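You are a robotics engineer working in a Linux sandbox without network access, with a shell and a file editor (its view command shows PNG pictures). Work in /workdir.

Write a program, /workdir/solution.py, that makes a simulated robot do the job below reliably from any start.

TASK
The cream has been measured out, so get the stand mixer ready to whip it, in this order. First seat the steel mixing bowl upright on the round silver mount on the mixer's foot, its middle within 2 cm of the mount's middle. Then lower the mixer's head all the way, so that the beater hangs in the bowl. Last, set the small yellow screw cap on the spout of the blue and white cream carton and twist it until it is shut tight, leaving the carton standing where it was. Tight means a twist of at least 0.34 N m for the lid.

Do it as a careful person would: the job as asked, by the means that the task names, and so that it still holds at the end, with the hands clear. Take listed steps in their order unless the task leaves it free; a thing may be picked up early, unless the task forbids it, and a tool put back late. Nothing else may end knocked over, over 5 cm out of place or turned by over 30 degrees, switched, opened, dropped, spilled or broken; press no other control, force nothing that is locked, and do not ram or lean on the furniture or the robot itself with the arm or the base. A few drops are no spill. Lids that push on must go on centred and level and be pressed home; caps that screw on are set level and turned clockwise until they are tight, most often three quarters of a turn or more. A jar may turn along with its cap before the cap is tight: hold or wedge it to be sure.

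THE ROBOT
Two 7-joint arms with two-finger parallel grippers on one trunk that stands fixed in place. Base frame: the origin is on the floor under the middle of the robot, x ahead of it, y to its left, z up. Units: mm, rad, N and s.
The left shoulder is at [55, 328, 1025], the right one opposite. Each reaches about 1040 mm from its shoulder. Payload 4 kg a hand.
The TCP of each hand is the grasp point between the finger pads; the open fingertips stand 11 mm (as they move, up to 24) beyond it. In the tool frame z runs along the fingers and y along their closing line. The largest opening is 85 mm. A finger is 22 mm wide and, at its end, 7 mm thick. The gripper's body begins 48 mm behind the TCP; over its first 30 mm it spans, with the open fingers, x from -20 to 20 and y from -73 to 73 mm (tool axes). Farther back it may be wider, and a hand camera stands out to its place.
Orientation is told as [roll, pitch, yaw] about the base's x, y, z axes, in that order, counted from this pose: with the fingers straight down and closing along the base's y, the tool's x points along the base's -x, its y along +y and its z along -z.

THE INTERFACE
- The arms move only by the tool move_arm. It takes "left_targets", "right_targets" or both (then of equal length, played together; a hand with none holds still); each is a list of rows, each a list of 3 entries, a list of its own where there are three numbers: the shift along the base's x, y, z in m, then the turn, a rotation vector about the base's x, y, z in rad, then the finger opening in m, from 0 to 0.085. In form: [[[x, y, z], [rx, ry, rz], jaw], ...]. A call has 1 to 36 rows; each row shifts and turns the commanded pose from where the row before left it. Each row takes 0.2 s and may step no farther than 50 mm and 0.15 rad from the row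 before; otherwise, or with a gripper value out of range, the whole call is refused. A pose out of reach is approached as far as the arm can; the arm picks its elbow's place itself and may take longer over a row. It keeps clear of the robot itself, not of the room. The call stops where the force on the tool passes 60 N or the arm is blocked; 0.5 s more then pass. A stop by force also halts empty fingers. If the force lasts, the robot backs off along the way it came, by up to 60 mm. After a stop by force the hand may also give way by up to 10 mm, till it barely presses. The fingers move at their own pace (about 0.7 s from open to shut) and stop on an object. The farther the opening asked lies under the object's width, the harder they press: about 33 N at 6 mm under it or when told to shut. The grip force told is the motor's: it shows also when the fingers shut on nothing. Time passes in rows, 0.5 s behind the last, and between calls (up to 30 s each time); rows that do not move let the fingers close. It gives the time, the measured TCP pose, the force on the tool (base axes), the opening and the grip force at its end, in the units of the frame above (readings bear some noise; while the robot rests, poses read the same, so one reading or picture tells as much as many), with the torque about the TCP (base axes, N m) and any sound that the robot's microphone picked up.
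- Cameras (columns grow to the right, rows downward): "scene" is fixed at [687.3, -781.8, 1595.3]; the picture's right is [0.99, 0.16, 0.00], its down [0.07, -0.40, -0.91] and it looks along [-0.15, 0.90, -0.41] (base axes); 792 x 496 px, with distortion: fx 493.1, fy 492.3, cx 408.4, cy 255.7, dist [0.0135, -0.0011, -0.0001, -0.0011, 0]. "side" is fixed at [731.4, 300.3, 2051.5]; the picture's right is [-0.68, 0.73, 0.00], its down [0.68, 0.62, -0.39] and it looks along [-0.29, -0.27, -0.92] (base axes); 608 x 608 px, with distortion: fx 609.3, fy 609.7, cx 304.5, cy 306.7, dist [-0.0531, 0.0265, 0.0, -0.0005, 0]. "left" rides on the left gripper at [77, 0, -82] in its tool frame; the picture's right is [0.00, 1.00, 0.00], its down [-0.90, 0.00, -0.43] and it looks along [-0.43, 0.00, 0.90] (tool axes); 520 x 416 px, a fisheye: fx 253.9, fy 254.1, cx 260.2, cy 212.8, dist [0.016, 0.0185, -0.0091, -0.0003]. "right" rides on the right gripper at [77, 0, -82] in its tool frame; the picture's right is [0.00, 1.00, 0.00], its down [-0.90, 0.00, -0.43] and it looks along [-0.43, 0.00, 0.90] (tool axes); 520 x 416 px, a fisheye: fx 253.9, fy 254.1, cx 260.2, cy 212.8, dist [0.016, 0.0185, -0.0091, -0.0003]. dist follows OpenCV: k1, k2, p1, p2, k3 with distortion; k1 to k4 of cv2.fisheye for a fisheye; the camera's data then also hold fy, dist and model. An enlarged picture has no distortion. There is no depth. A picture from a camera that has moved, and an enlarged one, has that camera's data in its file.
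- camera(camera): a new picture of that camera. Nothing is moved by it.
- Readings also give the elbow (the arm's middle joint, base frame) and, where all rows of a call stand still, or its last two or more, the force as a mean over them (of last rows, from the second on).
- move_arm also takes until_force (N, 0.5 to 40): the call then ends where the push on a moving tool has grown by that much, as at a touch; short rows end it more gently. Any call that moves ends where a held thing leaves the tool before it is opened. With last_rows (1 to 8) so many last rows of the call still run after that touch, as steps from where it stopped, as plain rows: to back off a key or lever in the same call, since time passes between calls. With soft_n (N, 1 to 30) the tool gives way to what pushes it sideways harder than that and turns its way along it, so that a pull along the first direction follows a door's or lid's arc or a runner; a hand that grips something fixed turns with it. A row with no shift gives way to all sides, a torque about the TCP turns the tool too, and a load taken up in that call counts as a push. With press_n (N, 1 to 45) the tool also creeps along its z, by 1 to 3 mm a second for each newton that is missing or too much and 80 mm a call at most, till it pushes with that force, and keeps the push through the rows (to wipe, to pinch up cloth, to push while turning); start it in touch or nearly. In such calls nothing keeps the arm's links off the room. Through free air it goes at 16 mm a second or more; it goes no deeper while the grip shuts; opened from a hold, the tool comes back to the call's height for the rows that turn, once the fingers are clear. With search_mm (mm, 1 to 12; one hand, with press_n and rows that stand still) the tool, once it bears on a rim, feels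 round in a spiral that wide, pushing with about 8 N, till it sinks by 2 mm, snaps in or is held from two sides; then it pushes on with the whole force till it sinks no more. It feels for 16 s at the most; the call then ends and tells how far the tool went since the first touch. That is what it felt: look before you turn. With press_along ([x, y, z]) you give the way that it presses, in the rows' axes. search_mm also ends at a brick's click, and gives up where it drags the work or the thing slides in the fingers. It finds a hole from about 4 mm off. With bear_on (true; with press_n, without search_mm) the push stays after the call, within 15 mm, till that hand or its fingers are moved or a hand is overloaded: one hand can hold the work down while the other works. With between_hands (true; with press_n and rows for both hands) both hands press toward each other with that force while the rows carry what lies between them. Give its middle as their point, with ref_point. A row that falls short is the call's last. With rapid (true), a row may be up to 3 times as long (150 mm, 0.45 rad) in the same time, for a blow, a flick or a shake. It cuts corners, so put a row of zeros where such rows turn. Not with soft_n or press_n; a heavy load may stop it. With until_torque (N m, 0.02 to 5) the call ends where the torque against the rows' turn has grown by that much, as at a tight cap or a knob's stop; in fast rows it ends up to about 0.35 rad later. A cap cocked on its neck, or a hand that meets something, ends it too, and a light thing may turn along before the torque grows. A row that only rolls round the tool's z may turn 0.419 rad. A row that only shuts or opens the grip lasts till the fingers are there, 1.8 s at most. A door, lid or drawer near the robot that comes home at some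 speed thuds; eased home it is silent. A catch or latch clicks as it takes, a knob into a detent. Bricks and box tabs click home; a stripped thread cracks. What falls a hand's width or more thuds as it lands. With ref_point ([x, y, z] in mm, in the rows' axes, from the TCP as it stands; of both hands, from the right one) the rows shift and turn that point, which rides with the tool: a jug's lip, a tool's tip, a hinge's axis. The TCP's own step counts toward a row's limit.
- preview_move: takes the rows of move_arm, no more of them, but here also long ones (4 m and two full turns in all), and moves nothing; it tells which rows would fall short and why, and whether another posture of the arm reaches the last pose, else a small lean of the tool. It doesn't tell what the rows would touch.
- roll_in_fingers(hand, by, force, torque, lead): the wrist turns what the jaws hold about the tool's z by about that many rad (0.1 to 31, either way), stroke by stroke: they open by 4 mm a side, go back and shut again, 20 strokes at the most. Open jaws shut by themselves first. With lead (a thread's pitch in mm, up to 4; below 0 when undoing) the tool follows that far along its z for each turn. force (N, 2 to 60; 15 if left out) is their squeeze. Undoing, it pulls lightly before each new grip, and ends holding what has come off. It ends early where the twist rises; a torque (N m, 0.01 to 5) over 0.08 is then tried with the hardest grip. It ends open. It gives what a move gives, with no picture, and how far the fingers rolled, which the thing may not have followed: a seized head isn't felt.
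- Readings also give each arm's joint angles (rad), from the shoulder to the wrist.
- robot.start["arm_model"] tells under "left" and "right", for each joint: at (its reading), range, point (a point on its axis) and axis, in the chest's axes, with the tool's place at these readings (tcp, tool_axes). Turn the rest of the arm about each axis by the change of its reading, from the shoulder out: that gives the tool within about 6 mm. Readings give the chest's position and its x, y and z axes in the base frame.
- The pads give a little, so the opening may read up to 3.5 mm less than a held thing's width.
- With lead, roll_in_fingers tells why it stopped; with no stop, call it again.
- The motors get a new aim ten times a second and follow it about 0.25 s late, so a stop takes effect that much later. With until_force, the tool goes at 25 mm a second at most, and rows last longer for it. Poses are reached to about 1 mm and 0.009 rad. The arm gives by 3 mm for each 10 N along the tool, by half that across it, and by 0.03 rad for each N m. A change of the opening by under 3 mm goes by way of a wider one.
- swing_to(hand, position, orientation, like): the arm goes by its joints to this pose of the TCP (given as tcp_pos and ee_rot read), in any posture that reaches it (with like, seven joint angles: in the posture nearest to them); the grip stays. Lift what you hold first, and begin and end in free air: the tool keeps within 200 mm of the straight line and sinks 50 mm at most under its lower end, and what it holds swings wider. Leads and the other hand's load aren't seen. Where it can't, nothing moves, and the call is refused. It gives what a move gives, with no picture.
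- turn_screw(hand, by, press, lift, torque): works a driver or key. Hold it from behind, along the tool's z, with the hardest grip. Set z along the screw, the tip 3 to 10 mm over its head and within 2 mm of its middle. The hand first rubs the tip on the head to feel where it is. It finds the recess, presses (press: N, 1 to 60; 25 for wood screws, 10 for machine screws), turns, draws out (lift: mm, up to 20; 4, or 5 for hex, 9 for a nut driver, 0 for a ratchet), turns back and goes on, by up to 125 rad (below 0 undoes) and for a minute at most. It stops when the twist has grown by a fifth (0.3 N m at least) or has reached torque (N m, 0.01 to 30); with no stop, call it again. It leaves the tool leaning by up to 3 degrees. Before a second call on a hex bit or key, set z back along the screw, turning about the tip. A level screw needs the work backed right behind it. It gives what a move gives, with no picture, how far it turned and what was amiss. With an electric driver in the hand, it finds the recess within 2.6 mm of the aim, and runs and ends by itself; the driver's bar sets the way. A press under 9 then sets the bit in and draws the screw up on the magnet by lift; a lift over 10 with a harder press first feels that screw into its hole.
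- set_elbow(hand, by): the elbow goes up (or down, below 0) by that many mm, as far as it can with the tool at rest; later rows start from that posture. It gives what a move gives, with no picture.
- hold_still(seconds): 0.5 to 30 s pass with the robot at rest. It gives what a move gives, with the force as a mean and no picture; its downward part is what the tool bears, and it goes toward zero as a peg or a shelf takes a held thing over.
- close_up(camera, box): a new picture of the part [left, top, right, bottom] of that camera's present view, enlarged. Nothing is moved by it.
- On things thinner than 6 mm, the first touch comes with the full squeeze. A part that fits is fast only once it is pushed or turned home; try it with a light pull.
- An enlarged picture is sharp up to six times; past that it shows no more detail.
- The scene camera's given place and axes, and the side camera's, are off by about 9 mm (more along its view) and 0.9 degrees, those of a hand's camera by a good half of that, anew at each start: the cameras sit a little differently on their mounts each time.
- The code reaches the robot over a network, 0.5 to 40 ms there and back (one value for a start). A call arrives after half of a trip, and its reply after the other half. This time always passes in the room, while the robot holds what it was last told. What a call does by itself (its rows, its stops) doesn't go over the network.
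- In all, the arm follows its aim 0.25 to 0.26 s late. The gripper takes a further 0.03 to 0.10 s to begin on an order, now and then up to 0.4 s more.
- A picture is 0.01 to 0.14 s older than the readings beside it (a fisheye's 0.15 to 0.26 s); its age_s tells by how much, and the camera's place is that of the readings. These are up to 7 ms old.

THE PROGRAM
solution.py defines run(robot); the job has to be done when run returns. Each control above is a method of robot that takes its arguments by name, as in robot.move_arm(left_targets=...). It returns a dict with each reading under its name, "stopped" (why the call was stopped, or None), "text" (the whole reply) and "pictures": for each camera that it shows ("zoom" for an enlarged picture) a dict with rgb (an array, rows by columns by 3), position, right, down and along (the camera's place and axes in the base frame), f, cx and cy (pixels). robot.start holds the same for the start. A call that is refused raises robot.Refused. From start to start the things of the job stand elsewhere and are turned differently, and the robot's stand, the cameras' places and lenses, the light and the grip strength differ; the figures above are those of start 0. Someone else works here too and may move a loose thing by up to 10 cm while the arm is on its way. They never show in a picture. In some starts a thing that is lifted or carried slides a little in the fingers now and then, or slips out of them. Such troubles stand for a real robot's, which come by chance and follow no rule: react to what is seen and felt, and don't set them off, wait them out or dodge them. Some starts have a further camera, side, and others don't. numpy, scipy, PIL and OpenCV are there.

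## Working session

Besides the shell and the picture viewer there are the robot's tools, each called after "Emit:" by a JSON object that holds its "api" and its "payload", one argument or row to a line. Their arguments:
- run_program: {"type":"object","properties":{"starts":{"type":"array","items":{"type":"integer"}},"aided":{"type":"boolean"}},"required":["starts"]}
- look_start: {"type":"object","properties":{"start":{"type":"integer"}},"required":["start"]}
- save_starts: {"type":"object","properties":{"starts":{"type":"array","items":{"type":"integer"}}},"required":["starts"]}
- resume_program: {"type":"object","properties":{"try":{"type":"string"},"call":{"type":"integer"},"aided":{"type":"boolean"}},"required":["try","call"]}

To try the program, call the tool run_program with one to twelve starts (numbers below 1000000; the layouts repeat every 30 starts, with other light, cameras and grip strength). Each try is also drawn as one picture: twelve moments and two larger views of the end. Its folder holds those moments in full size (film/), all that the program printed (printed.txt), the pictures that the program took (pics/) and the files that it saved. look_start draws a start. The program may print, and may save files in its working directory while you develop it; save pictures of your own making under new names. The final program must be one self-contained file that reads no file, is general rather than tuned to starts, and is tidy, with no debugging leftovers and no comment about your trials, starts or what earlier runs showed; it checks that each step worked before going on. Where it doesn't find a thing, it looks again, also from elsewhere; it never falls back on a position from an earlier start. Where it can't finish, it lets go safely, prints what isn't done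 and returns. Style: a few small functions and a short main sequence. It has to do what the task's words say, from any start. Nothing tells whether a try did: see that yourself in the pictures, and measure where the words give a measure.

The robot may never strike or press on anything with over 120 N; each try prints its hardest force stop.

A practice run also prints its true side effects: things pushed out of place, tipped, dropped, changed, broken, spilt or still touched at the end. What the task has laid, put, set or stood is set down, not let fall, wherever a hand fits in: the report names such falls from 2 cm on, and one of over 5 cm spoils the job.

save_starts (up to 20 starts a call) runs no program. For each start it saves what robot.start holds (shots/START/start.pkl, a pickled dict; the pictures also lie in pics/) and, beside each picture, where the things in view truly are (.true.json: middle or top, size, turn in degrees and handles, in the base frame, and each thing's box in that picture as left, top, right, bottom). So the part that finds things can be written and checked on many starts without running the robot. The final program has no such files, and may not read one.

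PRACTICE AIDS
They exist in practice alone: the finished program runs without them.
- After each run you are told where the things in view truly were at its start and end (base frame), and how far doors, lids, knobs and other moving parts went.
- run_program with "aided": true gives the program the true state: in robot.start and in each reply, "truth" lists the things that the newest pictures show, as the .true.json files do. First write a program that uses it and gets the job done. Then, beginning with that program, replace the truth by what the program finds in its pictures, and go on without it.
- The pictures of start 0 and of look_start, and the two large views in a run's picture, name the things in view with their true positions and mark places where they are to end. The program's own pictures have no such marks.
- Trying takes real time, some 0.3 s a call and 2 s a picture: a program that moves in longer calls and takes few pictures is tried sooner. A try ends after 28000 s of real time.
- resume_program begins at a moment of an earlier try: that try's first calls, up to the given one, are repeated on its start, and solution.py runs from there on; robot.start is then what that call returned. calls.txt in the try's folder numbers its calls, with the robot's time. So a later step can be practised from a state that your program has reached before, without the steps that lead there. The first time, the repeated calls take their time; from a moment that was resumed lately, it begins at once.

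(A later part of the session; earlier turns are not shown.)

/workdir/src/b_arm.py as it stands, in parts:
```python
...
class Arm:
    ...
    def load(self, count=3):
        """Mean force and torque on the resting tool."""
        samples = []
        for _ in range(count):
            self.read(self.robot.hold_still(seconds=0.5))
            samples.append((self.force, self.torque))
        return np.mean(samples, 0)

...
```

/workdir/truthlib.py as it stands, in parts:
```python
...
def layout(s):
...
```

```bash
cd /workdir && ls && wc -l src/*.py && cat src/a_head.py src/b_arm.py
```

```text
cam.py
dev
kin.py
m1.py
m2.py
m3.py
mont.py
my
pics
runs
shots
show.sh
solution.py
src
start0
summ.py
tplan.py
truthlib.py
   89 src/a_head.py
  147 src/b_arm.py
   46 src/d_world.py
  163 src/e_plan.py
  445 total
"""Seat the mixer's bowl, lower its head, then screw the cap onto the cream carton.

Lengths are in mm and angles in rad. A thing's place is the middle of its underside.
"""
from itertools import combinations, product

import cv2
import numpy as np
from numpy import pi, radians
from numpy.linalg import norm
from scipy.optimize import least_squares
from scipy.signal import fftconvolve
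from scipy.spatial.distance import cdist
from scipy.spatial.transform import Rotation

UP = np.array([0.0, 0.0, 1.0])

# The robot. HAND_PARTS lists capsules (end, end, radius) in the tool's frame.
UPPER_ARM, FOREARM, HAND = 420.8, 314.3, 309.5
JOINT_LOW = np.array([-2.0, -2.1, -3.0, 0.25, -3.0, -2.0, -3.0])
JOINT_HIGH = np.array([2.0, 2.1, 3.0, 2.5, 3.0, 2.0, 3.0])
FINGERS_DOWN = np.diag([-1.0, 1.0, -1.0])
FINGER_TIP, PAD_HALF = 23.0, 11.0
HAND_PARTS = [((0, -22, -68), (0, 22, -68), 20), ((0, 0, -120), (0, 0, -200), 42),
              ((0, 0, -225), (0, 0, -310), 44), ((-42, 0, -88), (-42, 0, -103), 17),
              ((40, 0, -115), (82, 0, -93), 19), ((60, -30, -148), (60, 30, -148), 22)]

# The things. The mixer's frame lies on the worktop under the mount, with x to the mixer's front.
MOUNT_RADIUS, MOUNT_HEIGHT = 54.0, 41.0
HINGE, HEAD_BAR, HEAD_RAISED = np.array([-203.0, 0, 232]), np.array([302.0, 0, 56]), radians(50)
BOWL_RADIUS, BOWL_HEIGHT = 99.0, 150.0
CARTON_HALF, CARTON_TOP, SPOUT_TOP = 28.5, 122.0, 133.0
CAP_RADIUS, CAP_HEIGHT, CAP_SEATED = 13.5, 11.0, 128.5
TIGHT = 0.34


class Failed(Exception):
    """A step cannot be finished."""


# ---------------------------------------------------------------- geometry

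def euler(order, *angles):
    """Rotation matrices from angles that may be arrays."""
    angles = np.stack(np.broadcast_arrays(*angles), -1)
    matrices = Rotation.from_euler(order, angles.reshape(-1, len(order))).as_matrix()
    return matrices.reshape(*angles.shape[:-1], 3, 3)


def aim(heading, tilt):
    """Tool axes: fingers raised by tilt from straight down toward heading, camera on top."""
    return euler("ZYZ", heading, pi - tilt, pi)


def toward(heading):
    return np.stack([np.cos(heading), np.sin(heading), np.zeros_like(heading)], -1)


def bearing(vector):
    return np.arctan2(vector[..., 1], vector[..., 0])


def wrap(angle):
    return (angle + pi) % (2 * pi) - pi


def choices(*values):
    """Every combination of the values, as one array for each."""
    return np.array(list(product(*values)), float).T


def solid(origin, axes, low, high, corner=0):
    """A box whose upright edges are rounded by corner."""
    low, high = np.array(low, float), np.array(high, float)
    return origin + axes @ (low + high) / 2, axes, (high - low) / 2, corner


def distance(points, solids):
    """Signed distance from points to the nearest solid."""
    nearest = np.inf
    for centre, axes, half, corner in solids:
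        out = abs((points - centre) @ axes) - half
        flat = out[..., :2] + corner
        flat = norm(flat.clip(0), axis=-1) + flat.max(-1).clip(None, 0) - corner
        outside = np.hypot(flat.clip(0), out[..., 2].clip(0))
        nearest = np.minimum(nearest, outside + np.maximum(flat, out[..., 2]).clip(None, 0))
    return nearest


# ---------------------------------------------------------------- the arms

class Arm:
    """One arm: its readings, a model of the room it takes up, and its moves."""

    def __init__(self, robot, name):
        self.robot, self.name, self.other = robot, name, None
        self.side = 1 if name == "left" else -1
        self.signs = np.array([-self.side, 1, self.side, 1, self.side, 1, self.side])
        base, shoulder = robot.start["arm_model"][name]["point"][:2]
        self.shoulder = np.add([*base[:2], shoulder[2]], robot.start["chest position"])
        self.jaw, self.camera_error = 85, np.zeros(6)
        self.read(robot.start)

    def read(self, reply):
        self.pos, turn, joints, self.force, self.torque, self.opening = (
            np.array(reply[f"{self.name}_{key}"]) for key in
            ("tcp_pos", "ee_rot", "joint angles", "wrist_force", "ft_torque", "opening"))
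        self.rot, self.joints = euler("xyz", *turn) @ FINGERS_DOWN, joints * self.signs
        return reply["stopped"]

    def posture(self, pos, rot):
        """Elbow-up joint angles for tool poses."""
        wrist = pos - HAND * rot[..., 2] - self.shoulder
        span = norm(wrist, axis=-1)
        bend = (span**2 - UPPER_ARM**2 - FOREARM**2) / (2 * UPPER_ARM * FOREARM)
        elbow = np.arccos(np.clip(bend, -1, 1))
        lean = np.arccos(wrist[..., 2] / span) - np.arcsin(FOREARM * np.sin(elbow) / span)
        m = euler("YZ", -lean - elbow, -bearing(wrist)) @ rot
        a, c = bearing(m[..., 2]), -bearing(m[..., 2, :])
        b, flip = np.arccos(np.clip(m[..., 2, 2], -1, 1)), abs(a) + abs(c) > pi
        return np.stack([bearing(wrist), lean, 0 * lean, elbow,
                         wrap(a + pi * flip), np.where(flip, -b, b), wrap(c + pi * flip)], -1)

    def chain(self, joints):
        """Elbow, wrist, tool place and tool axes at joint angles."""
        q = np.moveaxis(joints, -1, 0)
        upper = euler("ZYZ", *q[:3])
        fore = upper @ euler("Y", q[3])
        rot = fore @ euler("ZYZ", q[4], q[5], q[6] + pi)
        elbow = self.shoulder + UPPER_ARM * upper[..., 2]
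        wrist = elbow + FOREARM * fore[..., 2]
        return elbow, wrist, wrist + HAND * rot[..., 2], rot

    def balls(self, joints, jaw):
        """Centres and radii of balls that cover the hand and the arm."""
        parts, half, tip = list(HAND_PARTS), jaw / 2, 17 - 13 * (jaw / 85)**2.7
        for x, y in product((-1, 1), repeat=2):
            parts += [((5 * x, y * (half + 5), tip), (5 * x, y * (half + 7), -12), 7),
                      ((12 * x, y * (half + 8), -15), (12 * x, y * 13, -72), 8),
                      ((6 * x, y * (half + 24), -21), (6 * x, y * (54 + half / 4), -65), 9)]
        first, last, radii = (np.array(column, float) for column in zip(*parts))
        elbow, wrist, pos, rot = self.chain(joints)
        hand = np.linspace(first, last, 4).reshape(-1, 3) @ np.swapaxes(rot, -1, -2)
        links = [np.linspace(elbow, end, 8, axis=-2) for end in (wrist, self.shoulder)]
        return (np.concatenate([hand + pos[..., None, :], *links], -2),
                np.r_[np.tile(radii, 4), np.full(16, 50)])

    def gap(self, joints, jaw, other_balls):
        """Distance from this arm to the other one's balls."""
        centres, radii = self.balls(joints, jaw)
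        gaps = [((cdist(c, other_balls[0]) - other_balls[1]).min(1) - radii).min()
                for c in centres.reshape(-1, len(radii), 3)]
        return np.reshape(gaps, joints.shape[:-1])

    def clearance(self, joints, jaw, solids):
        centres, radii = self.balls(joints, jaw)
        return (distance(centres, solids) - radii).min(-1)

    def ease(self, pos, rot, jaw, solids):
        """How much room tool poses leave to the solids and to the ends of the joints, in mm."""
        joints = self.posture(pos, rot)
        spare = 80 * np.minimum(joints - JOINT_LOW, JOINT_HIGH - joints).min(-1)
        return np.minimum(spare, self.clearance(joints, jaw, solids))

    def follow(self, poses, jaw=None, step=10, rest=2, **options):
        """Move through poses in straight rows; returns why the arm was stopped, if it was."""
        self.jaw = self.jaw if jaw is None else jaw
        rows, poses = [], [(self.pos, self.rot), *poses]
        for (from_pos, from_rot), (pos, rot) in zip(poses, poses[1:]):
            shift, turn = pos - from_pos, Rotation.from_matrix(rot @ from_rot.T).as_rotvec()
            count = int(max(norm(shift), 150 * norm(turn)) / step) + 1
            rows += count * [[list(shift / count / 1000), list(turn / count), self.jaw / 1000]]
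        rows += rest * [[[0, 0, 0], [0, 0, 0], self.jaw / 1000]]
        for first in range(0, len(rows), 36):
            targets = {f"{self.name}_targets": rows[first:first + 36]}
            stopped = self.read(self.robot.move_arm(**targets, **options))
            if stopped:
                return stopped
        return None

    def move(self, pos, rot=None, **options):
        return self.follow([(pos, self.rot if rot is None else rot)], **options)

    def grip(self, jaw):
        self.follow([], jaw, rest=3)

    def load(self, count=3):
        """Mean force and torque on the resting tool."""
        samples = []
        for _ in range(count):
            self.read(self.robot.hold_still(seconds=0.5))
            samples.append((self.force, self.torque))
        return np.mean(samples, 0)

    def route(self, goal, solids):
        """Postures that lead to the goal past the solids and the other arm."""
        other = self.other.balls(self.other.joints, self.other.opening)

        def room(joints):
            return np.minimum(self.clearance(joints, self.opening, solids),
                              self.gap(joints, self.opening, other))

        ends, middle, ways = np.array([self.joints, goal]), (self.joints + goal) / 2, []
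        spread = np.linspace(0, 0.6, 150)[:, None] * np.random.default_rng(0).normal(size=(150, 7))
        for via in np.clip(middle + spread, JOINT_LOW, JOINT_HIGH):
            way = np.r_[np.linspace(self.joints, via, 15), np.linspace(via, goal, 15)]
            from_ends = cdist(self.chain(way)[2], self.chain(ends)[2])
            wanted = (room(ends) - 3 + 0.15 * from_ends).min(1).clip(None, 30)
            ways.append(((room(way) - wanted).min(), via))
            if ways[-1][0] >= 0:
                break
        spare, via = max(ways, key=lambda way: way[0])
        if spare < -15:
            raise Failed(f"the {self.name} arm has no clear way")
        return via, goal

    def swing(self, joints):
        pos, rot = self.chain(joints)[2:]
        turn = Rotation.from_matrix(rot @ FINGERS_DOWN).as_euler("xyz")
        if self.read(self.robot.swing_to(hand=self.name, position=list(pos), orientation=list(turn),
                                         like=list(joints * self.signs))):
            raise Failed(f"the {self.name} arm was stopped on its way")

    def travel(self, pos, rot, solids):
        """Go to a pose through free air, in swings short enough to stay on the checked route."""
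        for goal in self.route(self.posture(pos, rot), solids):
            count = int(abs(goal - self.joints).max() / 0.8) + 1
            for joints in np.linspace(self.joints, goal, count + 1)[1:]:
                self.swing(joints)

    def lookout(self, outward=0.0, tilt=0.6):
        """A pose high above the shoulder from which the hand camera overlooks the worktop."""
        rot = aim(self.side * outward, tilt)
        return self.shoulder + [70, 0, 620] + HAND * rot[:, 2], rot
```

```bash
cd /workdir && cat src/d_world.py src/e_plan.py tplan.py truthlib.py cam.py
```

```text
class Kitchen:
    """What is known of the worktop and of the things on it."""

    def __init__(self, robot):
        self.arms = left, right = Arm(robot, "left"), Arm(robot, "right")
        left.other, right.other = right, left
        self.worktop = self.mixer = self.bowl = self.carton = self.cap = self.unseen = None
        self.mixer_yaw = self.bowl_yaw = self.carton_yaw = 0.0
        self.head_angle = HEAD_RAISED

    def head_frame(self, angle):
        return self.mixer + euler("Z", self.mixer_yaw) @ HINGE, euler("ZY", self.mixer_yaw, -angle)

    def fence_off(self):
        """Take the worktop behind and beyond the bowl, where the job has no business, as occupied."""
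        axes = euler("Z", bearing(self.mixer))
        axes[:, 1] *= np.sign(self.bowl @ axes[:, 1])
        depth, aside, _ = self.bowl @ axes
        self.unseen = solid(self.worktop * UP, axes, (depth + 60, max(aside + 40, 190), 0),
                            (depth + 700, aside + 700, 320))

    def solids(self, *without):
        """Everything that the arms keep clear of, but for the named parts."""
        parts = {"worktop": solid(self.worktop * UP, np.eye(3), (-2e3, -2e3, -2e3), (2e3, 2e3, 0)),
                 "unseen": self.unseen}
        if self.mixer is not None:
            body, head = (self.mixer, euler("Z", self.mixer_yaw)), self.head_frame(self.head_angle)
            parts.update(foot=solid(*body, (-240, -122, 0), (107, 122, 40), 30),
                         column=solid(*body, (-235, -48, 0), (-115, 48, 232), 15),
                         head=solid(*head, (-48, -63, 0), (275, 63, 116), 10),
                         dial=solid(*head, (20, 60, 26), (80, 90, 86)),
                         hub=solid(*head, (162, -43, -24), (248, 43, 0), 43),
                         beater=solid(head[0], head[1] @ euler("Y", pi / 2),
                                      (65, -59, 200), (180, 59, 210), 35),
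                         bar=solid(*head, (275, -39, 51), (308, 39, 61), 10))
        if self.bowl is not None:
            body = self.bowl, euler("Z", self.bowl_yaw)
            parts.update(bowl=solid(*body, (-100, -100, 20), (100, 100, BOWL_HEIGHT), 100),
                         handle=solid(*body, (90, -7, 55), (138, 7, 140)))
        if self.carton is not None:
            parts.update(carton=solid(self.carton, euler("Z", self.carton_yaw),
                                      (-29, -29, 0), (29, 29, CARTON_TOP), 3),
                         spout=solid(self.carton, np.eye(3), (-14, -14, 0), (14, 14, 138), 14))
        return [part for name, part in parts.items() if part and name not in without]


def best(what, ease, cost, enough=20):
    """Index of the cheapest choice among those with the most room, up to enough of it."""
    index = np.argmax(np.minimum(ease, enough) - cost - 50 * (ease < 0))
    if ease[index] < -4:
        raise Failed(f"there is no room to {what}")
    return index


def least(*eases):
    return np.min(np.broadcast_arrays(*eases), 0)


# ---------------------------------------------------------------- the bowl

RIM_DEPTH, RIM_JAW, CARRY_HEIGHT = 16, 30, MOUNT_HEIGHT + 30


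def rim_grasp(bowl, heading, tilt, side):
    """Tool pose that pinches the bowl's wall, with the bowl to the hand's left (1) or right (-1)."""
    pos = bowl + BOWL_RADIUS * toward(heading - side * pi / 2) + (BOWL_HEIGHT - RIM_DEPTH) * UP
    return pos, aim(heading, tilt)


def plan_bowl_release(kitchen, arm):
    """The hand's heading, tilt and side with which it best fits under the raised head."""
    heading, tilt, side = choices(radians(range(-180, 180, 6)), radians([25, 32, 39, 46]), (1, -1))
    pos, rot = rim_grasp(kitchen.mixer + MOUNT_HEIGHT * UP, heading, tilt, side)
    solids = kitchen.solids("bowl", "handle")
    ease = least(*(arm.ease(pos + lift * UP, rot, RIM_JAW, solids) for lift in (0, 45)))
    i = best("seat the bowl", ease, 20 * tilt + norm(pos - kitchen.bowl, axis=1) / 25)
    return heading[i], tilt[i], side[i]


def bowl_outline(place, yaw):
    """Points round the bowl's wall and at the end of its handle."""
    ring = BOWL_RADIUS * toward(radians(range(0, 360, 15)))
    points = np.r_[ring, [[138, 0, 0]]] + 60 * UP
    return place[..., None, :] + points @ euler("Z", -yaw)


def plan_bowl_pick(kitchen, arm, last_heading, tilt, side):
    """The hand's heading for taking up the bowl, and a place to carry the bowl by."""
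    inward, aside = kitchen.unseen[1].T[:2]
    turn, across, back = choices(radians(range(-120, 121, 10)), (20, 70, 120, 180), (5, 50))
    first, last = kitchen.bowl * [1, 1, 0] + kitchen.mixer * UP, kitchen.mixer
    detour = -np.outer(across, aside) - np.outer(back, inward)
    via = first + detour * min(1, norm(last - first) / 250)**2
    heading, solids = last_heading - turn, kitchen.solids("bowl", "handle")
    pos, rot = rim_grasp(kitchen.bowl, heading, tilt, side)
    eases = [arm.ease(pos + lift * UP, rot, RIM_JAW, solids) + 10 for lift in (0, CARRY_HEIGHT)]
    eases.append(100 * (abs(wrap(heading - side * pi / 2 - kitchen.bowl_yaw)) - 0.5))
    tall = kitchen.solids("bowl", "handle", "foot", "worktop")
    for part in np.linspace(0, 1, 9):
        place = via + part * (last - via)
        pose = rim_grasp(place + CARRY_HEIGHT * UP, heading + part * turn, tilt, side)
        outline = bowl_outline(place, kitchen.bowl_yaw + part * turn)
        early = bowl_outline(first + part * (via - first), kitchen.bowl_yaw)
        eases += [arm.ease(*pose, 5, solids), distance(outline, tall).min(-1) + 5,
                  distance(early, [s for s in tall if s is not kitchen.unseen]).min(-1) + 5]
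    crowding = sum((150 - norm((outline[:, -1] - thing)[:, :2], axis=1)).clip(0)
                   for thing in (kitchen.carton, kitchen.cap))
    i = best("carry the bowl", least(*eases), 4 * abs(turn) + crowding / 12 + (across + back) / 80)
    return heading[i], via[i]


# ---------------------------------------------------------------- the head

def bar_grasp(kitchen, angle, swerve, lag, roll):
    """Tool pose with a finger above and one below the handle bar of the head, raised by angle.

    The hand points at the head's face when swerve is 0 and along the bar when it is a quarter
    turn; lag is the part of the head's turn that the hand doesn't share.
    """
    hinge, axes = kitchen.head_frame(angle)
    rot = euler("ZYZ", kitchen.mixer_yaw, -angle * (1 - lag), swerve) @ euler("YZ", -pi / 2, roll)
    bar = hinge + axes @ HEAD_BAR + np.multiply.outer(24 * np.sin(swerve)**3, axes[:, 1])
    return bar - 8 * rot[..., 2], rot


def plan_head(kitchen):
    """The arm and the grasp with which to lead the head all the way down."""
    index, *grasp = choices((0, 1), radians(range(-90, 91, 10)), (0, 0.3, 0.6), (-pi / 2, pi / 2))
    swerve, lag, _ = grasp
    raised, eases = kitchen.head_angle, [np.where(lag * abs(swerve) < 0.35, 50, -50)]
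    for kitchen.head_angle in np.linspace(0, raised, 6):
        pos, rot = bar_grasp(kitchen, kitchen.head_angle, *grasp)
        back = 55 * rot[..., 2] * (kitchen.head_angle in (0, raised))
        for place in (pos, pos - back):
            solids = kitchen.solids("bar", "head")
            eases.append(np.choose(index.astype(int),
                                   [arm.ease(place, rot, 45, solids) for arm in kitchen.arms]))
    slant = abs(wrap(bearing(rot[..., 2]) - bearing(kitchen.mixer)))
    i = best("lower the head", least(*eases), 5 * lag + 8 * slant, enough=30)
    return kitchen.arms[int(index[i])], [value[i] for value in grasp]


# ---------------------------------------------------------------- the cap

CAP_JAW, HOVER = 38, 38


def cap_grasp(cap, heading, tilt):
    """Tool pose whose lowest fingertip corners lie just above the underside of a level cap."""
    rot, ahead = aim(heading, tilt), np.minimum(PAD_HALF, 1.8 / np.tan(tilt + 1e-3))
    corner = cap + 1.5 * UP - np.expand_dims(ahead, -1) * toward(heading)
    return corner - rot @ [-PAD_HALF, 0, FINGER_TIP], rot


def carton_grasp(kitchen, heading, tilt, height):
    return kitchen.carton + np.multiply.outer(height, UP), aim(heading, tilt)


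HEADINGS, TILTS = radians(range(-180, 180, 10)), radians(range(0, 51, 5))


def cap_eases(kitchen, arm, cap, *without):
    """Room for the hand on and above a cap, and its posture on it, by tilt and heading."""
    pos, rot = cap_grasp(cap, *np.meshgrid(HEADINGS, TILTS))
    solids = kitchen.solids("worktop", *without)
    eases = (arm.ease(pos + lift * UP, rot, CAP_JAW, solids) + 5 * (lift > 0) for lift in (0, HOVER))
    return least(*eases), arm.posture(pos, rot)


def plan_twist(pick, twist):
    """Score, tilt, first heading and stroke for the room at the loose cap and at the spout."""
    options, window = [], np.minimum(twist, 10 + pick.max(1, keepdims=True))
    for steps in range(1, 13):
        window = np.minimum(window, np.roll(twist, steps, 1))
        score = window.clip(None, 18) - 12 * TILTS[:, None] - 30 / steps - abs(HEADINGS - 0.1 * steps)
        score += pick.max(1, keepdims=True).clip(None, 12)
        row, column = np.unravel_index(score.argmax(), score.shape)
        options.append((score[row, column], window[row, column], TILTS[row], HEADINGS[column],
                        steps * radians(10)))
    return max(options[2:])


def plan_cap(kitchen):
    """Which arm twists, with what tilt, heading and stroke, and how the other holds the carton."""
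    plans = []
    for arm in kitchen.arms:
        pick = cap_eases(kitchen, arm, kitchen.cap)[0]
        twist, joints = cap_eases(kitchen, arm, kitchen.carton + CAP_SEATED * UP, "carton", "spout")
        holds = choices(HEADINGS, radians([85, 75, 60]), (40, 60))
        pos, rot = carton_grasp(kitchen, *holds)
        solids = kitchen.solids("carton", "spout")
        ease = least(*(arm.other.ease(pos - back * rot[..., 2], rot, 85, solids) for back in (0, 65)))
        askew = abs(wrap(4 * (holds[0] - kitchen.carton_yaw))) / 4
        merit = ease.clip(None, 15) - 14 * askew**2
        for i in np.argsort(-merit)[:16]:
            holder = arm.other.balls(arm.other.posture(pos[i], rot[i]), 65)
            room, usable = twist.copy(), twist > 0
            room[usable] = np.minimum(twist[usable], arm.gap(joints[usable], CAP_JAW, holder) - 8)
            score, spare, *stroke = plan_twist(pick, room)
            plans.append((score + merit[i], min(spare, ease[i]), arm, stroke, holds[:, i]))
    scores, eases = np.array([plan[:2] for plan in plans]).T
    return plans[best("screw on the cap", eases, -scores, enough=0)][2:]


def plan_cap_pick(kitchen, arm, tilt):
    ease = cap_eases(kitchen, arm, kitchen.cap)[0][np.argmin(abs(TILTS - tilt))]
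    return HEADINGS[best("take up the cap", ease, 2 * abs(wrap(HEADINGS - bearing(kitchen.cap - arm.shoulder))))]


import sys,time
from truthlib import *
src=''.join(open(f'src/{n}.py').read() for n in ('a_head','b_arm','d_world','e_plan'))
exec(src)
np.set_printoptions(precision=0,suppress=True)
log=[]; _b=best
def best(what,ease,cost,enough=20):
    try: i=_b(what,ease,cost,enough)
    except Failed: log.append(-99); raise
    log.append(round(ease[i])); return i
D=lambda x:np.round(np.degrees(x)).astype(int)
for s in range(30):
    k=Kitchen(Fake); k.__dict__.update(layout(s)); k.fence_off(); log.clear(); t=time.time(); o=''
    try:
        arm=min(k.arms,key=lambda a:norm(a.shoulder-k.bowl))
        rel=plan_bowl_release(k,arm); h,via=plan_bowl_pick(k,arm,*rel)
        o+=f'{arm.name[0]} h{D(h)}>{D(rel[0])} t{D(rel[1])} s{rel[2]:.0f} via{(via-k.bowl)[:2]}'
        k.bowl=k.mixer+41*UP; k.bowl_yaw+=rel[0]-h
        a,g=plan_head(k); o+=f' | {a.name[0]} sw{D(g[0])} lag{g[1]} r{D(g[2])}'; k.head_angle=0
        a,st,hold=plan_cap(k); o+=f' | {a.name[0]} {D(st)} hold{D(hold[:2])} {hold[2]:.0f} ask{D(wrap(4*(hold[0]-k.carton_yaw))/4)}'
        o+=f' pick{D(plan_cap_pick(k,a,st[0]))}'
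    except Failed as e: o+=' FAIL '+str(e)
    print(s,o,log,f'{time.time()-t:.1f}s')
import json,glob,pickle,numpy as np
def layout(s):
    s%=30; T={}
    for f in glob.glob(f'/workdir/shots/{s}/pics/*.true.json'):
        for t in json.load(open(f))['things']: T[t['name']]=t
    h=lambda a:np.array([np.cos(a),np.sin(a),0])
    fl=lambda p:np.array([p[0],p[1],910.])
    my=np.radians(T['stand mixer']['yaw']-90); by=np.radians(T['mixer bowl']['yaw'])
    lid=T['lid']['centre'] if 'lid' in T else np.array(T['microwave door']['centre'])+[114,734,0]
    return dict(worktop=910.,mixer=fl(T['stand mixer']['centre'])+68*h(my),mixer_yaw=my,bowl=fl(T['mixer bowl']['centre'])-18.5*h(by),bowl_yaw=by,
      carton=fl(T['double cream carton']['centre']),carton_yaw=np.radians(T['double cream carton']['yaw']),cap=fl(lid))
class Fake:
    start=pickle.load(open('/workdir/shots/0/start.pkl','rb'))
import numpy as np, json, cv2
def load(path):
    p=json.load(open(path[:-4]+'.json'))
    for k in ('position','right','down','along','dist'):
        if k in p: p[k]=np.array(p[k],float)
    p['rgb']=cv2.imread(path)[:,:,::-1].copy(); return p
def project(p,X):
    X=np.asarray(X,float)
    c=(X-p['position'])@np.array([p['right'],p['down'],p['along']]).T
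    x,y,z=c[...,0],c[...,1],c[...,2]
    if p.get('model')=='fisheye':
        r=np.hypot(x,y)+1e-9; th=np.arctan2(r,z); k=p['dist']; t2=np.minimum(th,1.3)**2
        s=th*(1+t2*(k[0]+t2*(k[1]+t2*(k[2]+t2*k[3]))))/r; u,v=x*s,y*s
    else:
        z=np.maximum(z,1e-3);u,v=x/z,y/z
        if 'dist' in p:
            k=p['dist']; r2=np.minimum(u*u+v*v,2); s=1+r2*(k[0]+r2*(k[1]+r2*k[4]))
            u,v=u*s+2*k[2]*u*v+k[3]*(r2+2*u*u), v*s+k[2]*(r2+2*v*v)+2*k[3]*u*v
    return np.stack([p['cx']+p['f']*u,p['cy']+p.get('fy',p['f'])*v],-1)
def rectify(p,o,a,b,w,h,s=1.0):
    i,j=np.meshgrid(np.arange(w),np.arange(h))
    X=np.array(o,float)+i[...,None]*s*np.array(a,float)+j[...,None]*s*np.array(b,float)
    uv=project(p,X).astype(np.float32)
    return cv2.remap(p['rgb'],uv[...,0],uv[...,1],cv2.INTER_LINEAR)
```

```bash
cd /workdir && cat dev/lib0.py dev/e4.py; cat show.sh mont.py; ls runs
```

```text
import numpy as np, cv2, time
from scipy.spatial.transform import Rotation as Rot
np.set_printoptions(precision=2,suppress=True,linewidth=200)
UP=np.array([0,0,1.]); DOWN=np.diag([-1.,1,-1])
def unit(v): return np.asarray(v,float)/np.linalg.norm(v)
def heading(a): return np.array([np.cos(a),np.sin(a),0])
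def turn(axis,a): return Rot.from_rotvec(unit(axis)*a).as_matrix()
def frame(z,x):
    z=unit(z); y=unit(np.cross(z,x)); return np.column_stack([np.cross(y,z),y,z])
def project(p,X):
    X=np.asarray(X,float)
    c=(X-p['position'])@np.array([p['right'],p['down'],p['along']]).T
    x,y,z=c[...,0],c[...,1],c[...,2]
    if p.get('model')=='fisheye':
        r=np.hypot(x,y)+1e-9; th=np.arctan2(r,z); k=p['dist']; t2=np.minimum(th,1.3)**2
        s=th*(1+t2*(k[0]+t2*(k[1]+t2*(k[2]+t2*k[3]))))/r; u,v=x*s,y*s
    else:
        z=np.maximum(z,1e-3);u,v=x/z,y/z
    return np.stack([p['cx']+p['f']*u,p['cy']+p.get('fy',p['f'])*v],-1)
def zoom(robot,cam,X,size):
    p=robot.start['pictures'].get(cam) if cam in('scene','side') else None
    if p is None: p=robot.camera(camera=cam)['pictures'][cam]
    u,v=project(p,X); s=size/np.linalg.norm(X-p['position'])*p['f']; H,W=p['rgb'].shape[:2]
    try: r=robot.close_up(camera=cam,box=[int(max(0,u-s)),int(max(0,v-s)),int(min(W,u+s)),int(min(H,v+s))])
    except robot.Refused as e: print('zoom refused',e); return
    truth(r); return r['pictures']['zoom']
T={}
def truth(r):
    for t in r.get('truth',[]): T[t['name']]=t
class Arm:
    def __init__(s,robot,name):
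        s.robot,s.name,s.jaw=robot,name,85; s.side=1 if name=='left' else -1; s.read(robot.start,'start')
        s.S=np.array([60,330*s.side,1025.])
    def read(s,r,what):
        n=s.name; s.r=r; truth(r)
        s.pos=np.array(r[n+'_tcp_pos']); s.R=Rot.from_euler('xyz',r[n+'_ee_rot']).as_matrix()@DOWN
        s.q=np.array(r[n+'_joint angles']); s.F=np.array(r[n+'_wrist_force']); s.open=r[n+'_opening']
        extra=[l for l in r['text'].split('\n') if not l.startswith(('left_','right_','chest','clock','left joints','right joints'))]
        print(f"#{s.robot._n} {r['clock']} {n} {what} pos{s.pos} rot{r[n+'_ee_rot']} F{s.F} T{r[n+'_ft_torque']} open {s.open} grip {r[n+'_gripper_force']} q{s.q} ",[e[:150] for e in extra] or '')
        return r
    def posture(s,pos,R,swivel=0):
        a,b=420.8,314.3; W=pos-309.5*R[:,2]; d=W-s.S; L=min(np.linalg.norm(d),a+b-1); d=unit(d)
        al=np.arccos((a*a+L*L-b*b)/(2*a*L))
        n=turn(d,-swivel*s.side)@frame(d,[-.3,0,1])[:,0]
        u=d*np.cos(al)+n*np.sin(al); f=unit(d*L-a*u)
        U=frame(u,f); q4=np.arccos(u@f)
        q1,q2,q3=Rot.from_matrix(U).as_euler('ZYZ')
        wrap=lambda x:(x+np.pi)%(2*np.pi)-np.pi
        if abs(q1)+abs(q3)>np.pi: q1,q2,q3=wrap(q1+np.pi),-q2,wrap(q3+np.pi)
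        q5,q6,q7=Rot.from_matrix((U@turn([0,1,0],q4)).T@R@turn(UP,np.pi)).as_euler('ZYZ')
        if abs(q5)+abs(q7)>np.pi: q5,q6,q7=wrap(q5+np.pi),-q6,wrap(q7+np.pi)
        k=s.side
        return np.array([-k*q1,q2,k*q3,q4,k*q5,q6,k*q7])
    def swing(s,pos,R,swivel=0):
        pos=np.array(pos,float); like=s.posture(pos,R,swivel); print('like',like)
        return s.read(s.robot.swing_to(hand=s.name,position=pos.tolist(),orientation=Rot.from_matrix(R@DOWN).as_euler('xyz').tolist(),like=like.tolist()),'swing')
    def path(s,poses,jaw=None,step=30,rstep=.12,still=0,**kw):
        if jaw is not None: s.jaw=jaw
        rows=[]; p,R=s.pos,s.R
        for p2,R2 in poses:
            d=np.array(p2)-p; w=Rot.from_matrix(R2@R.T).as_rotvec()
            n=int(max(np.linalg.norm(d)/step,np.linalg.norm(w)/rstep))+1
            rows+=[[(d/n/1000).tolist(),(w/n).tolist(),s.jaw/1000]]*n; p,R=np.array(p2),R2
        rows+=[[[0,0,0],[0,0,0],s.jaw/1000]]*still
        for i in range(0,len(rows),36):
            r=s.read(s.robot.move_arm(**{s.name+'_targets':rows[i:i+36]},**kw),f'move->{p}')
            if r['stopped']: break
        return r
    def move(s,pos,R=None,**kw): return s.path([(pos,s.R if R is None else R)],**kw)
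    def grip(s,jaw,n=3,**kw):
        s.jaw=jaw
        return s.read(s.robot.move_arm(**{s.name+'_targets':[[[0,0,0],[0,0,0],jaw/1000]]*n},**kw),'grip')
def C(robot):
    truth(robot.camera(camera='left'))
    for n in ('lid','double cream carton'):
        t=T[n]; print('   ',{k:v for k,v in t.items() if k not in('box','size')})
def run(robot):
    r=robot.hold_still(seconds=.5); robot.start.update(r)
    L,R=Arm(robot,'left'),Arm(robot,'right'); C(robot)
    L.grip(40)
    for mis in (10,20,30,45,0):
        C(robot)
        ct=T['double cream carton']; car=np.array(ct['centre']); car[2]=965
        h=np.radians((ct['yaw']+mis+20)%90-20); print('== mis',mis,np.degrees(h))
        H=frame(heading(h)-.15*UP,UP)
        if mis==10: R.swing(car-H[:,2]*130+UP*100,H)
        R.move(car-H[:,2]*80,H,jaw=85)
        R.move(car,H,step=10,still=1); C(robot)
        R.grip(0); C(robot)
        if mis==0: break
        R.grip(85); R.move(car-H[:,2]*80,H)
    L.move(np.array(T['lid']['centre'])+UP*17,frame(-UP,[1,0,0]),still=1)
    L.grip(0); C(robot)
    for i in range(22):
        r=L.read(robot.move_arm(left_targets=[[[0,0,0],[0,0,-.05],0]]*2+[[[0,0,0],[0,0,0],0]]*4),'twist'); C(robot); print('  R',r['right_wrist_force'],r['right_ft_torque'])
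    L.grip(40);C(robot)
    R.grip(85);C(robot)
#!/bin/bash
# compact view of an experiment's log
sed -E "s/ q\[[^]]*\]//; s/move->\[[^]]*\]/mv/; s/\{'name': 'lid', 'centre': /lid/; s/\{'name': 'double cream carton', 'centre': /car/; s/, 'foot_top_z.*//; s/\.0([],])/\1/g; s/'//g; s/the force on the tool changed.*/touch/" $1 | awk '/^#|^=/{printf "\n%s",$0;next}{printf "%s",$0}' | tr -s ' '
import cv2,numpy as np,sys
def mont(files,out,cols,scale=1.0,labels=None):
    ims=[cv2.imread(f) if isinstance(f,str) else f for f in files]
    h=max(i.shape[0] for i in ims); w=max(i.shape[1] for i in ims)
    h2,w2=int(h*scale),int(w*scale)
    rows=(len(ims)+cols-1)//cols
    M=np.zeros((rows*h2,cols*w2,3),np.uint8)
    for k,i in enumerate(ims):
        i=cv2.resize(i,None,fx=scale,fy=scale,interpolation=cv2.INTER_AREA if scale<1 else cv2.INTER_CUBIC)[:h2,:w2].copy()
        cv2.putText(i,str(labels[k] if labels else k),(4,16),0,0.55,(0,255,255),2)
        M[k//cols*h2:k//cols*h2+i.shape[0],k%cols*w2:k%cols*w2+i.shape[1]]=i
    cv2.imwrite(out,M)
if __name__=='__main__':
    out,cols,scale=sys.argv[1],int(sys.argv[2]),float(sys.argv[3])
    mont(sys.argv[4:],out,cols,scale,['/'.join(f.replace('/pics','').split('/')[-2:])[:-4] for f in sys.argv[4:]])
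003_start2
004_start2
005_start2
006_start0
007_start0
```

View /workdir/start0/pics/000_scene.png

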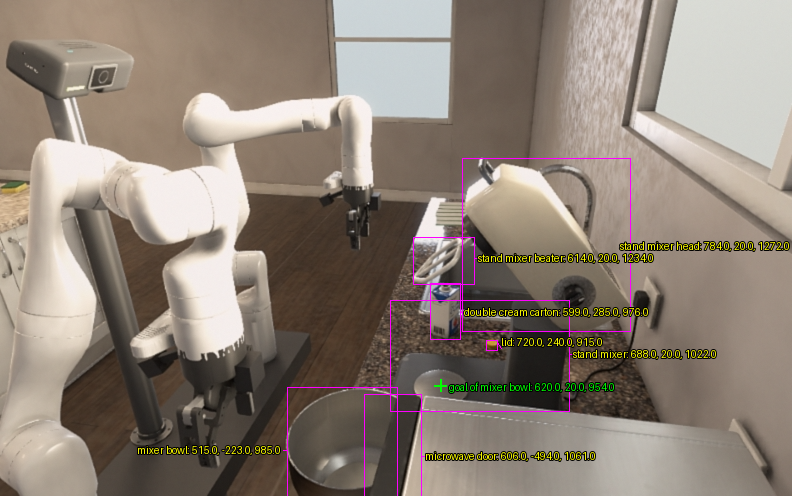

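```bash
cd /workdir && python -c "
from truthlib import *
np.set_printoptions(precision=0,suppress=True)
for s in range(30):
    l=layout(s); print(s,'mix',l['mixer'][:2],round(np.degrees(l['mixer_yaw'])),'bowl',l['bowl'][:2],round(np.degrees(l['bowl_yaw'])),'car',l['carton'][:2],round(np.degrees(l['carton_yaw'])),'cap',l['cap'][:2])
"; python -c "
import pickle
s=pickle.load(open('/workdir/shots/0/start.pkl','rb'))
print(s.keys()); print({k:(v if k!='rgb' else v.shape) for k,v in s['pictures']['left'].items()}); print({k:(v if k!='rgb' else v.shape) for k,v in s['pictures']['side'].items()})"; cat shots/0/pics/000_side.true.json | head -c 2500
```

```text
0 mix [620.  20.] -180 bowl [ 515. -242.] 90 car [599. 285.] 67 cap [720. 240.]
1 mix [460. 417.] -135 bowl [570. 158.] 135 car [179. 573.] -53 cap [375. 643.]
2 mix [620. -80.] -180 bowl [ 515. -342.] 90 car [801. 118.] -134 cap [720. 140.]
3 mix [620.  20.] -180 bowl [ 503. -262.] 90 car [461. 214.] -91 cap [720. 240.]
4 mix [612. -35.] -180 bowl [ 551. -324.] 90 car [781. 233.] 5 cap [770. 140.]
5 mix [586.  34.] -170 bowl [ 448. -260.] 90 car [509. 266.] 133 cap [670. 240.]
6 mix [670. -30.] -180 bowl [ 565. -292.] 90 car [657. 221.] 156 cap [770. 190.]
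7 mix [670. -80.] -180 bowl [ 565. -342.] 90 car [802. 227.] 144 cap [770. 140.]
8 mix [696.  68.] -178 bowl [ 549. -250.] 90 car [679. 280.] -12 cap [770. 240.]
9 mix [620. -30.] -180 bowl [ 515. -292.] 90 car [676. 269.] -74 cap [720. 190.]
10 mix [620. -30.] -180 bowl [ 515. -292.] 90 car [500. 246.] 89 cap [720. 190.]
11 mix [688. -30.] -180 bowl [ 465. -342.] 90 car [611. 155.] 11 cap [670. 140.]
12 mix [720. -30.] -180 bowl [ 615. -292.] 90 car [683. 263.] -63 cap [820. 190.]
13 mix [670.  20.] -180 bowl [ 565. -242.] 90 car [547. 318.] -13 cap [770. 240.]
14 mix [620. -80.] -180 bowl [ 515. -342.] 90 car [515.  96.] -158 cap [720. 140.]
15 mix [620. -30.] -180 bowl [ 515. -292.] 90 car [450.  33.] -174 cap [720. 190.]
16 mix [ 718. -141.] -107 bowl [ 449. -308.] 90 car [561. 223.] -111 cap [670. 190.]
17 mix [ 774. -108.] -94 bowl [ 515. -242.] 90 car [545. 212.] -165 cap [720. 240.]
18 mix [594.  -4.] -174 bowl [ 451. -308.] 90 car [415.  65.] 97 cap [670. 190.]
19 mix [620. -30.] -180 bowl [ 515. -292.] 90 car [617. 192.] -138 cap [720. 190.]
20 mix [620. -30.] -180 bowl [ 498. -312.] 90 car [543. 242.] 177 cap [720. 190.]
21 mix [620.  70.] -180 bowl [ 515. -192.] 90 car [469. 240.] 176 cap [720. 290.]
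22 mix [620. -30.] -180 bowl [ 498. -318.] 90 car [729. 255.] -90 cap [720. 190.]
23 mix [720. -30.] -180 bowl [ 600. -308.] 90 car [707. 234.] 59 cap [820. 190.]
24 mix [670. -80.] -180 bowl [ 565. -342.] 90 car [825. 208.] -7 cap [770. 140.]
25 mix [620. -30.] -180 bowl [ 515. -292.] 90 car [713. 249.] 170 cap [720. 190.]
26 mix [794. -92.] -94 bowl [ 520. -196.] 90 car [565. 172.] 2 cap [670. 190.]
27 mix [620. -30.] -180 bowl [ 515. -292.] 90 car [518. 275.] -42 cap [720. 190.]
28 mix [ 710. -101.] -90 bowl [ 465. -242.] 90 car [463. 266.] -130 cap [670. 240.]
29 mix [769. -92.] -89 bowl [ 501. -262.] 90 car [605. 295.] 37 cap [720. 240.]
dict_keys(['stopped', 'text', 'clock', 'left_tcp_pos', 'left_ee_rot', 'left_wrist_force', 'left_ft_torque', 'left_opening', 'left_gripper_force', 'left_joint angles', 'left_elbow', 'right_tcp_pos', 'right_ee_rot', 'right_wrist_force', 'right_ft_torque', 'right_opening', 'right_gripper_force', 'right_joint angles', 'right_elbow', 'chest position', 'chest axes', 'pictures', 'arm_model'])
{'position': array([ 296.1,  335.8, 1211.3]), 'right': array([-1.e-03,  1.e+00,  4.e-04]), 'down': array([9.032e-01, 7.000e-04, 4.293e-01]), 'along': array([ 4.293e-01,  7.000e-04, -9.032e-01]), 'f': 253.9, 'cx': 260.2, 'cy': 212.8, 'fy': 254.1, 'dist': array([ 0.016 ,  0.0185, -0.0091, -0.0003]), 'model': 'fisheye', 'age_s': 0.216, 'rgb': (416, 520, 3)}
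{'position': array([ 731.4,  300.3, 2051.5]), 'right': array([-0.6783,  0.7348,  0.    ]), 'down': array([ 0.6761,  0.6241, -0.3916]), 'along': array([-0.2877, -0.2656, -0.9202]), 'f': 609.3, 'cx': 304.5, 'cy': 306.7, 'fy': 609.7, 'dist': array([-0.0531,  0.0265,  0.    , -0.0005,  0.    ]), 'model': 'radial', 'age_s': 0.083, 'rgb': (608, 608, 3)}
{"time_s": 0.0, "things": [{"name": "mixer bowl", "centre": [515.0, -223.0, 985.0], "size": [237.0, 200.0, 150.0], "yaw": 90.0, "tilt": 0, "foot_top_z": [910.0, 1060.0], "handles": [[515.0, -111.0, 1010.0]], "box": [111, 204, 225, 315]}, {"name": "stand mixer", "centre": [688.0, 20.0, 1022.0], "size": [254.0, 350.0, 224.0], "yaw": -90.0, "tilt": 0, "foot_top_z": [910.0, 1134.0], "box": [138, 331, 314, 546]}, {"name": "stand mixer head", "centre": [784.0, 20.0, 1272.0], "handles": [[672.0, 20.0, 1409.0]], "moves": "turns", "axis": [0.0, 1.0, 0.0], "pivot": [823.0, 20.0, 1142.0], "now": 50.0, "shut_open": [0.0, 50.0], "box": [23, 313, 210, 555]}, {"name": "double cream carton", "centre": [599.0, 285.0, 976.0], "size": [57.0, 57.0, 133.0], "yaw": 67.0, "tilt": 0, "foot_top_z": [910.0, 1043.0], "box": [328, 467, 374, 518]}, {"name": "microwave door", "centre": [606.0, -494.0, 1061.0], "handles": [[554.0, -654.0, 1061.0]], "moves": "turns", "axis": [0.0, 0.0, -1.0], "pivot": [592.0, -307.0, 1055.0], "now": 0.0, "shut_open": [0.0, 100.0], "box": [-6, 106, 128, 297]}, {"name": "stand mixer beater", "centre": [614.0, 20.0, 1234.0], "moves": "turns", "axis": [0.77, 0.0, 0.64], "pivot": [658.0, 20.0, 1271.0], "now": 0.0, "shut_open": [0.0, 180.0], "box": [173, 318, 254, 384]}, {"name": "lid", "centre": [720.0, 240.0, 915.0], "size": [27.0, 27.0, 11.0], "yaw": 90.0, "tilt": 0, "foot_top_z": [910.0, 921.0], "box": [275, 523, 291, 540]}]}
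```

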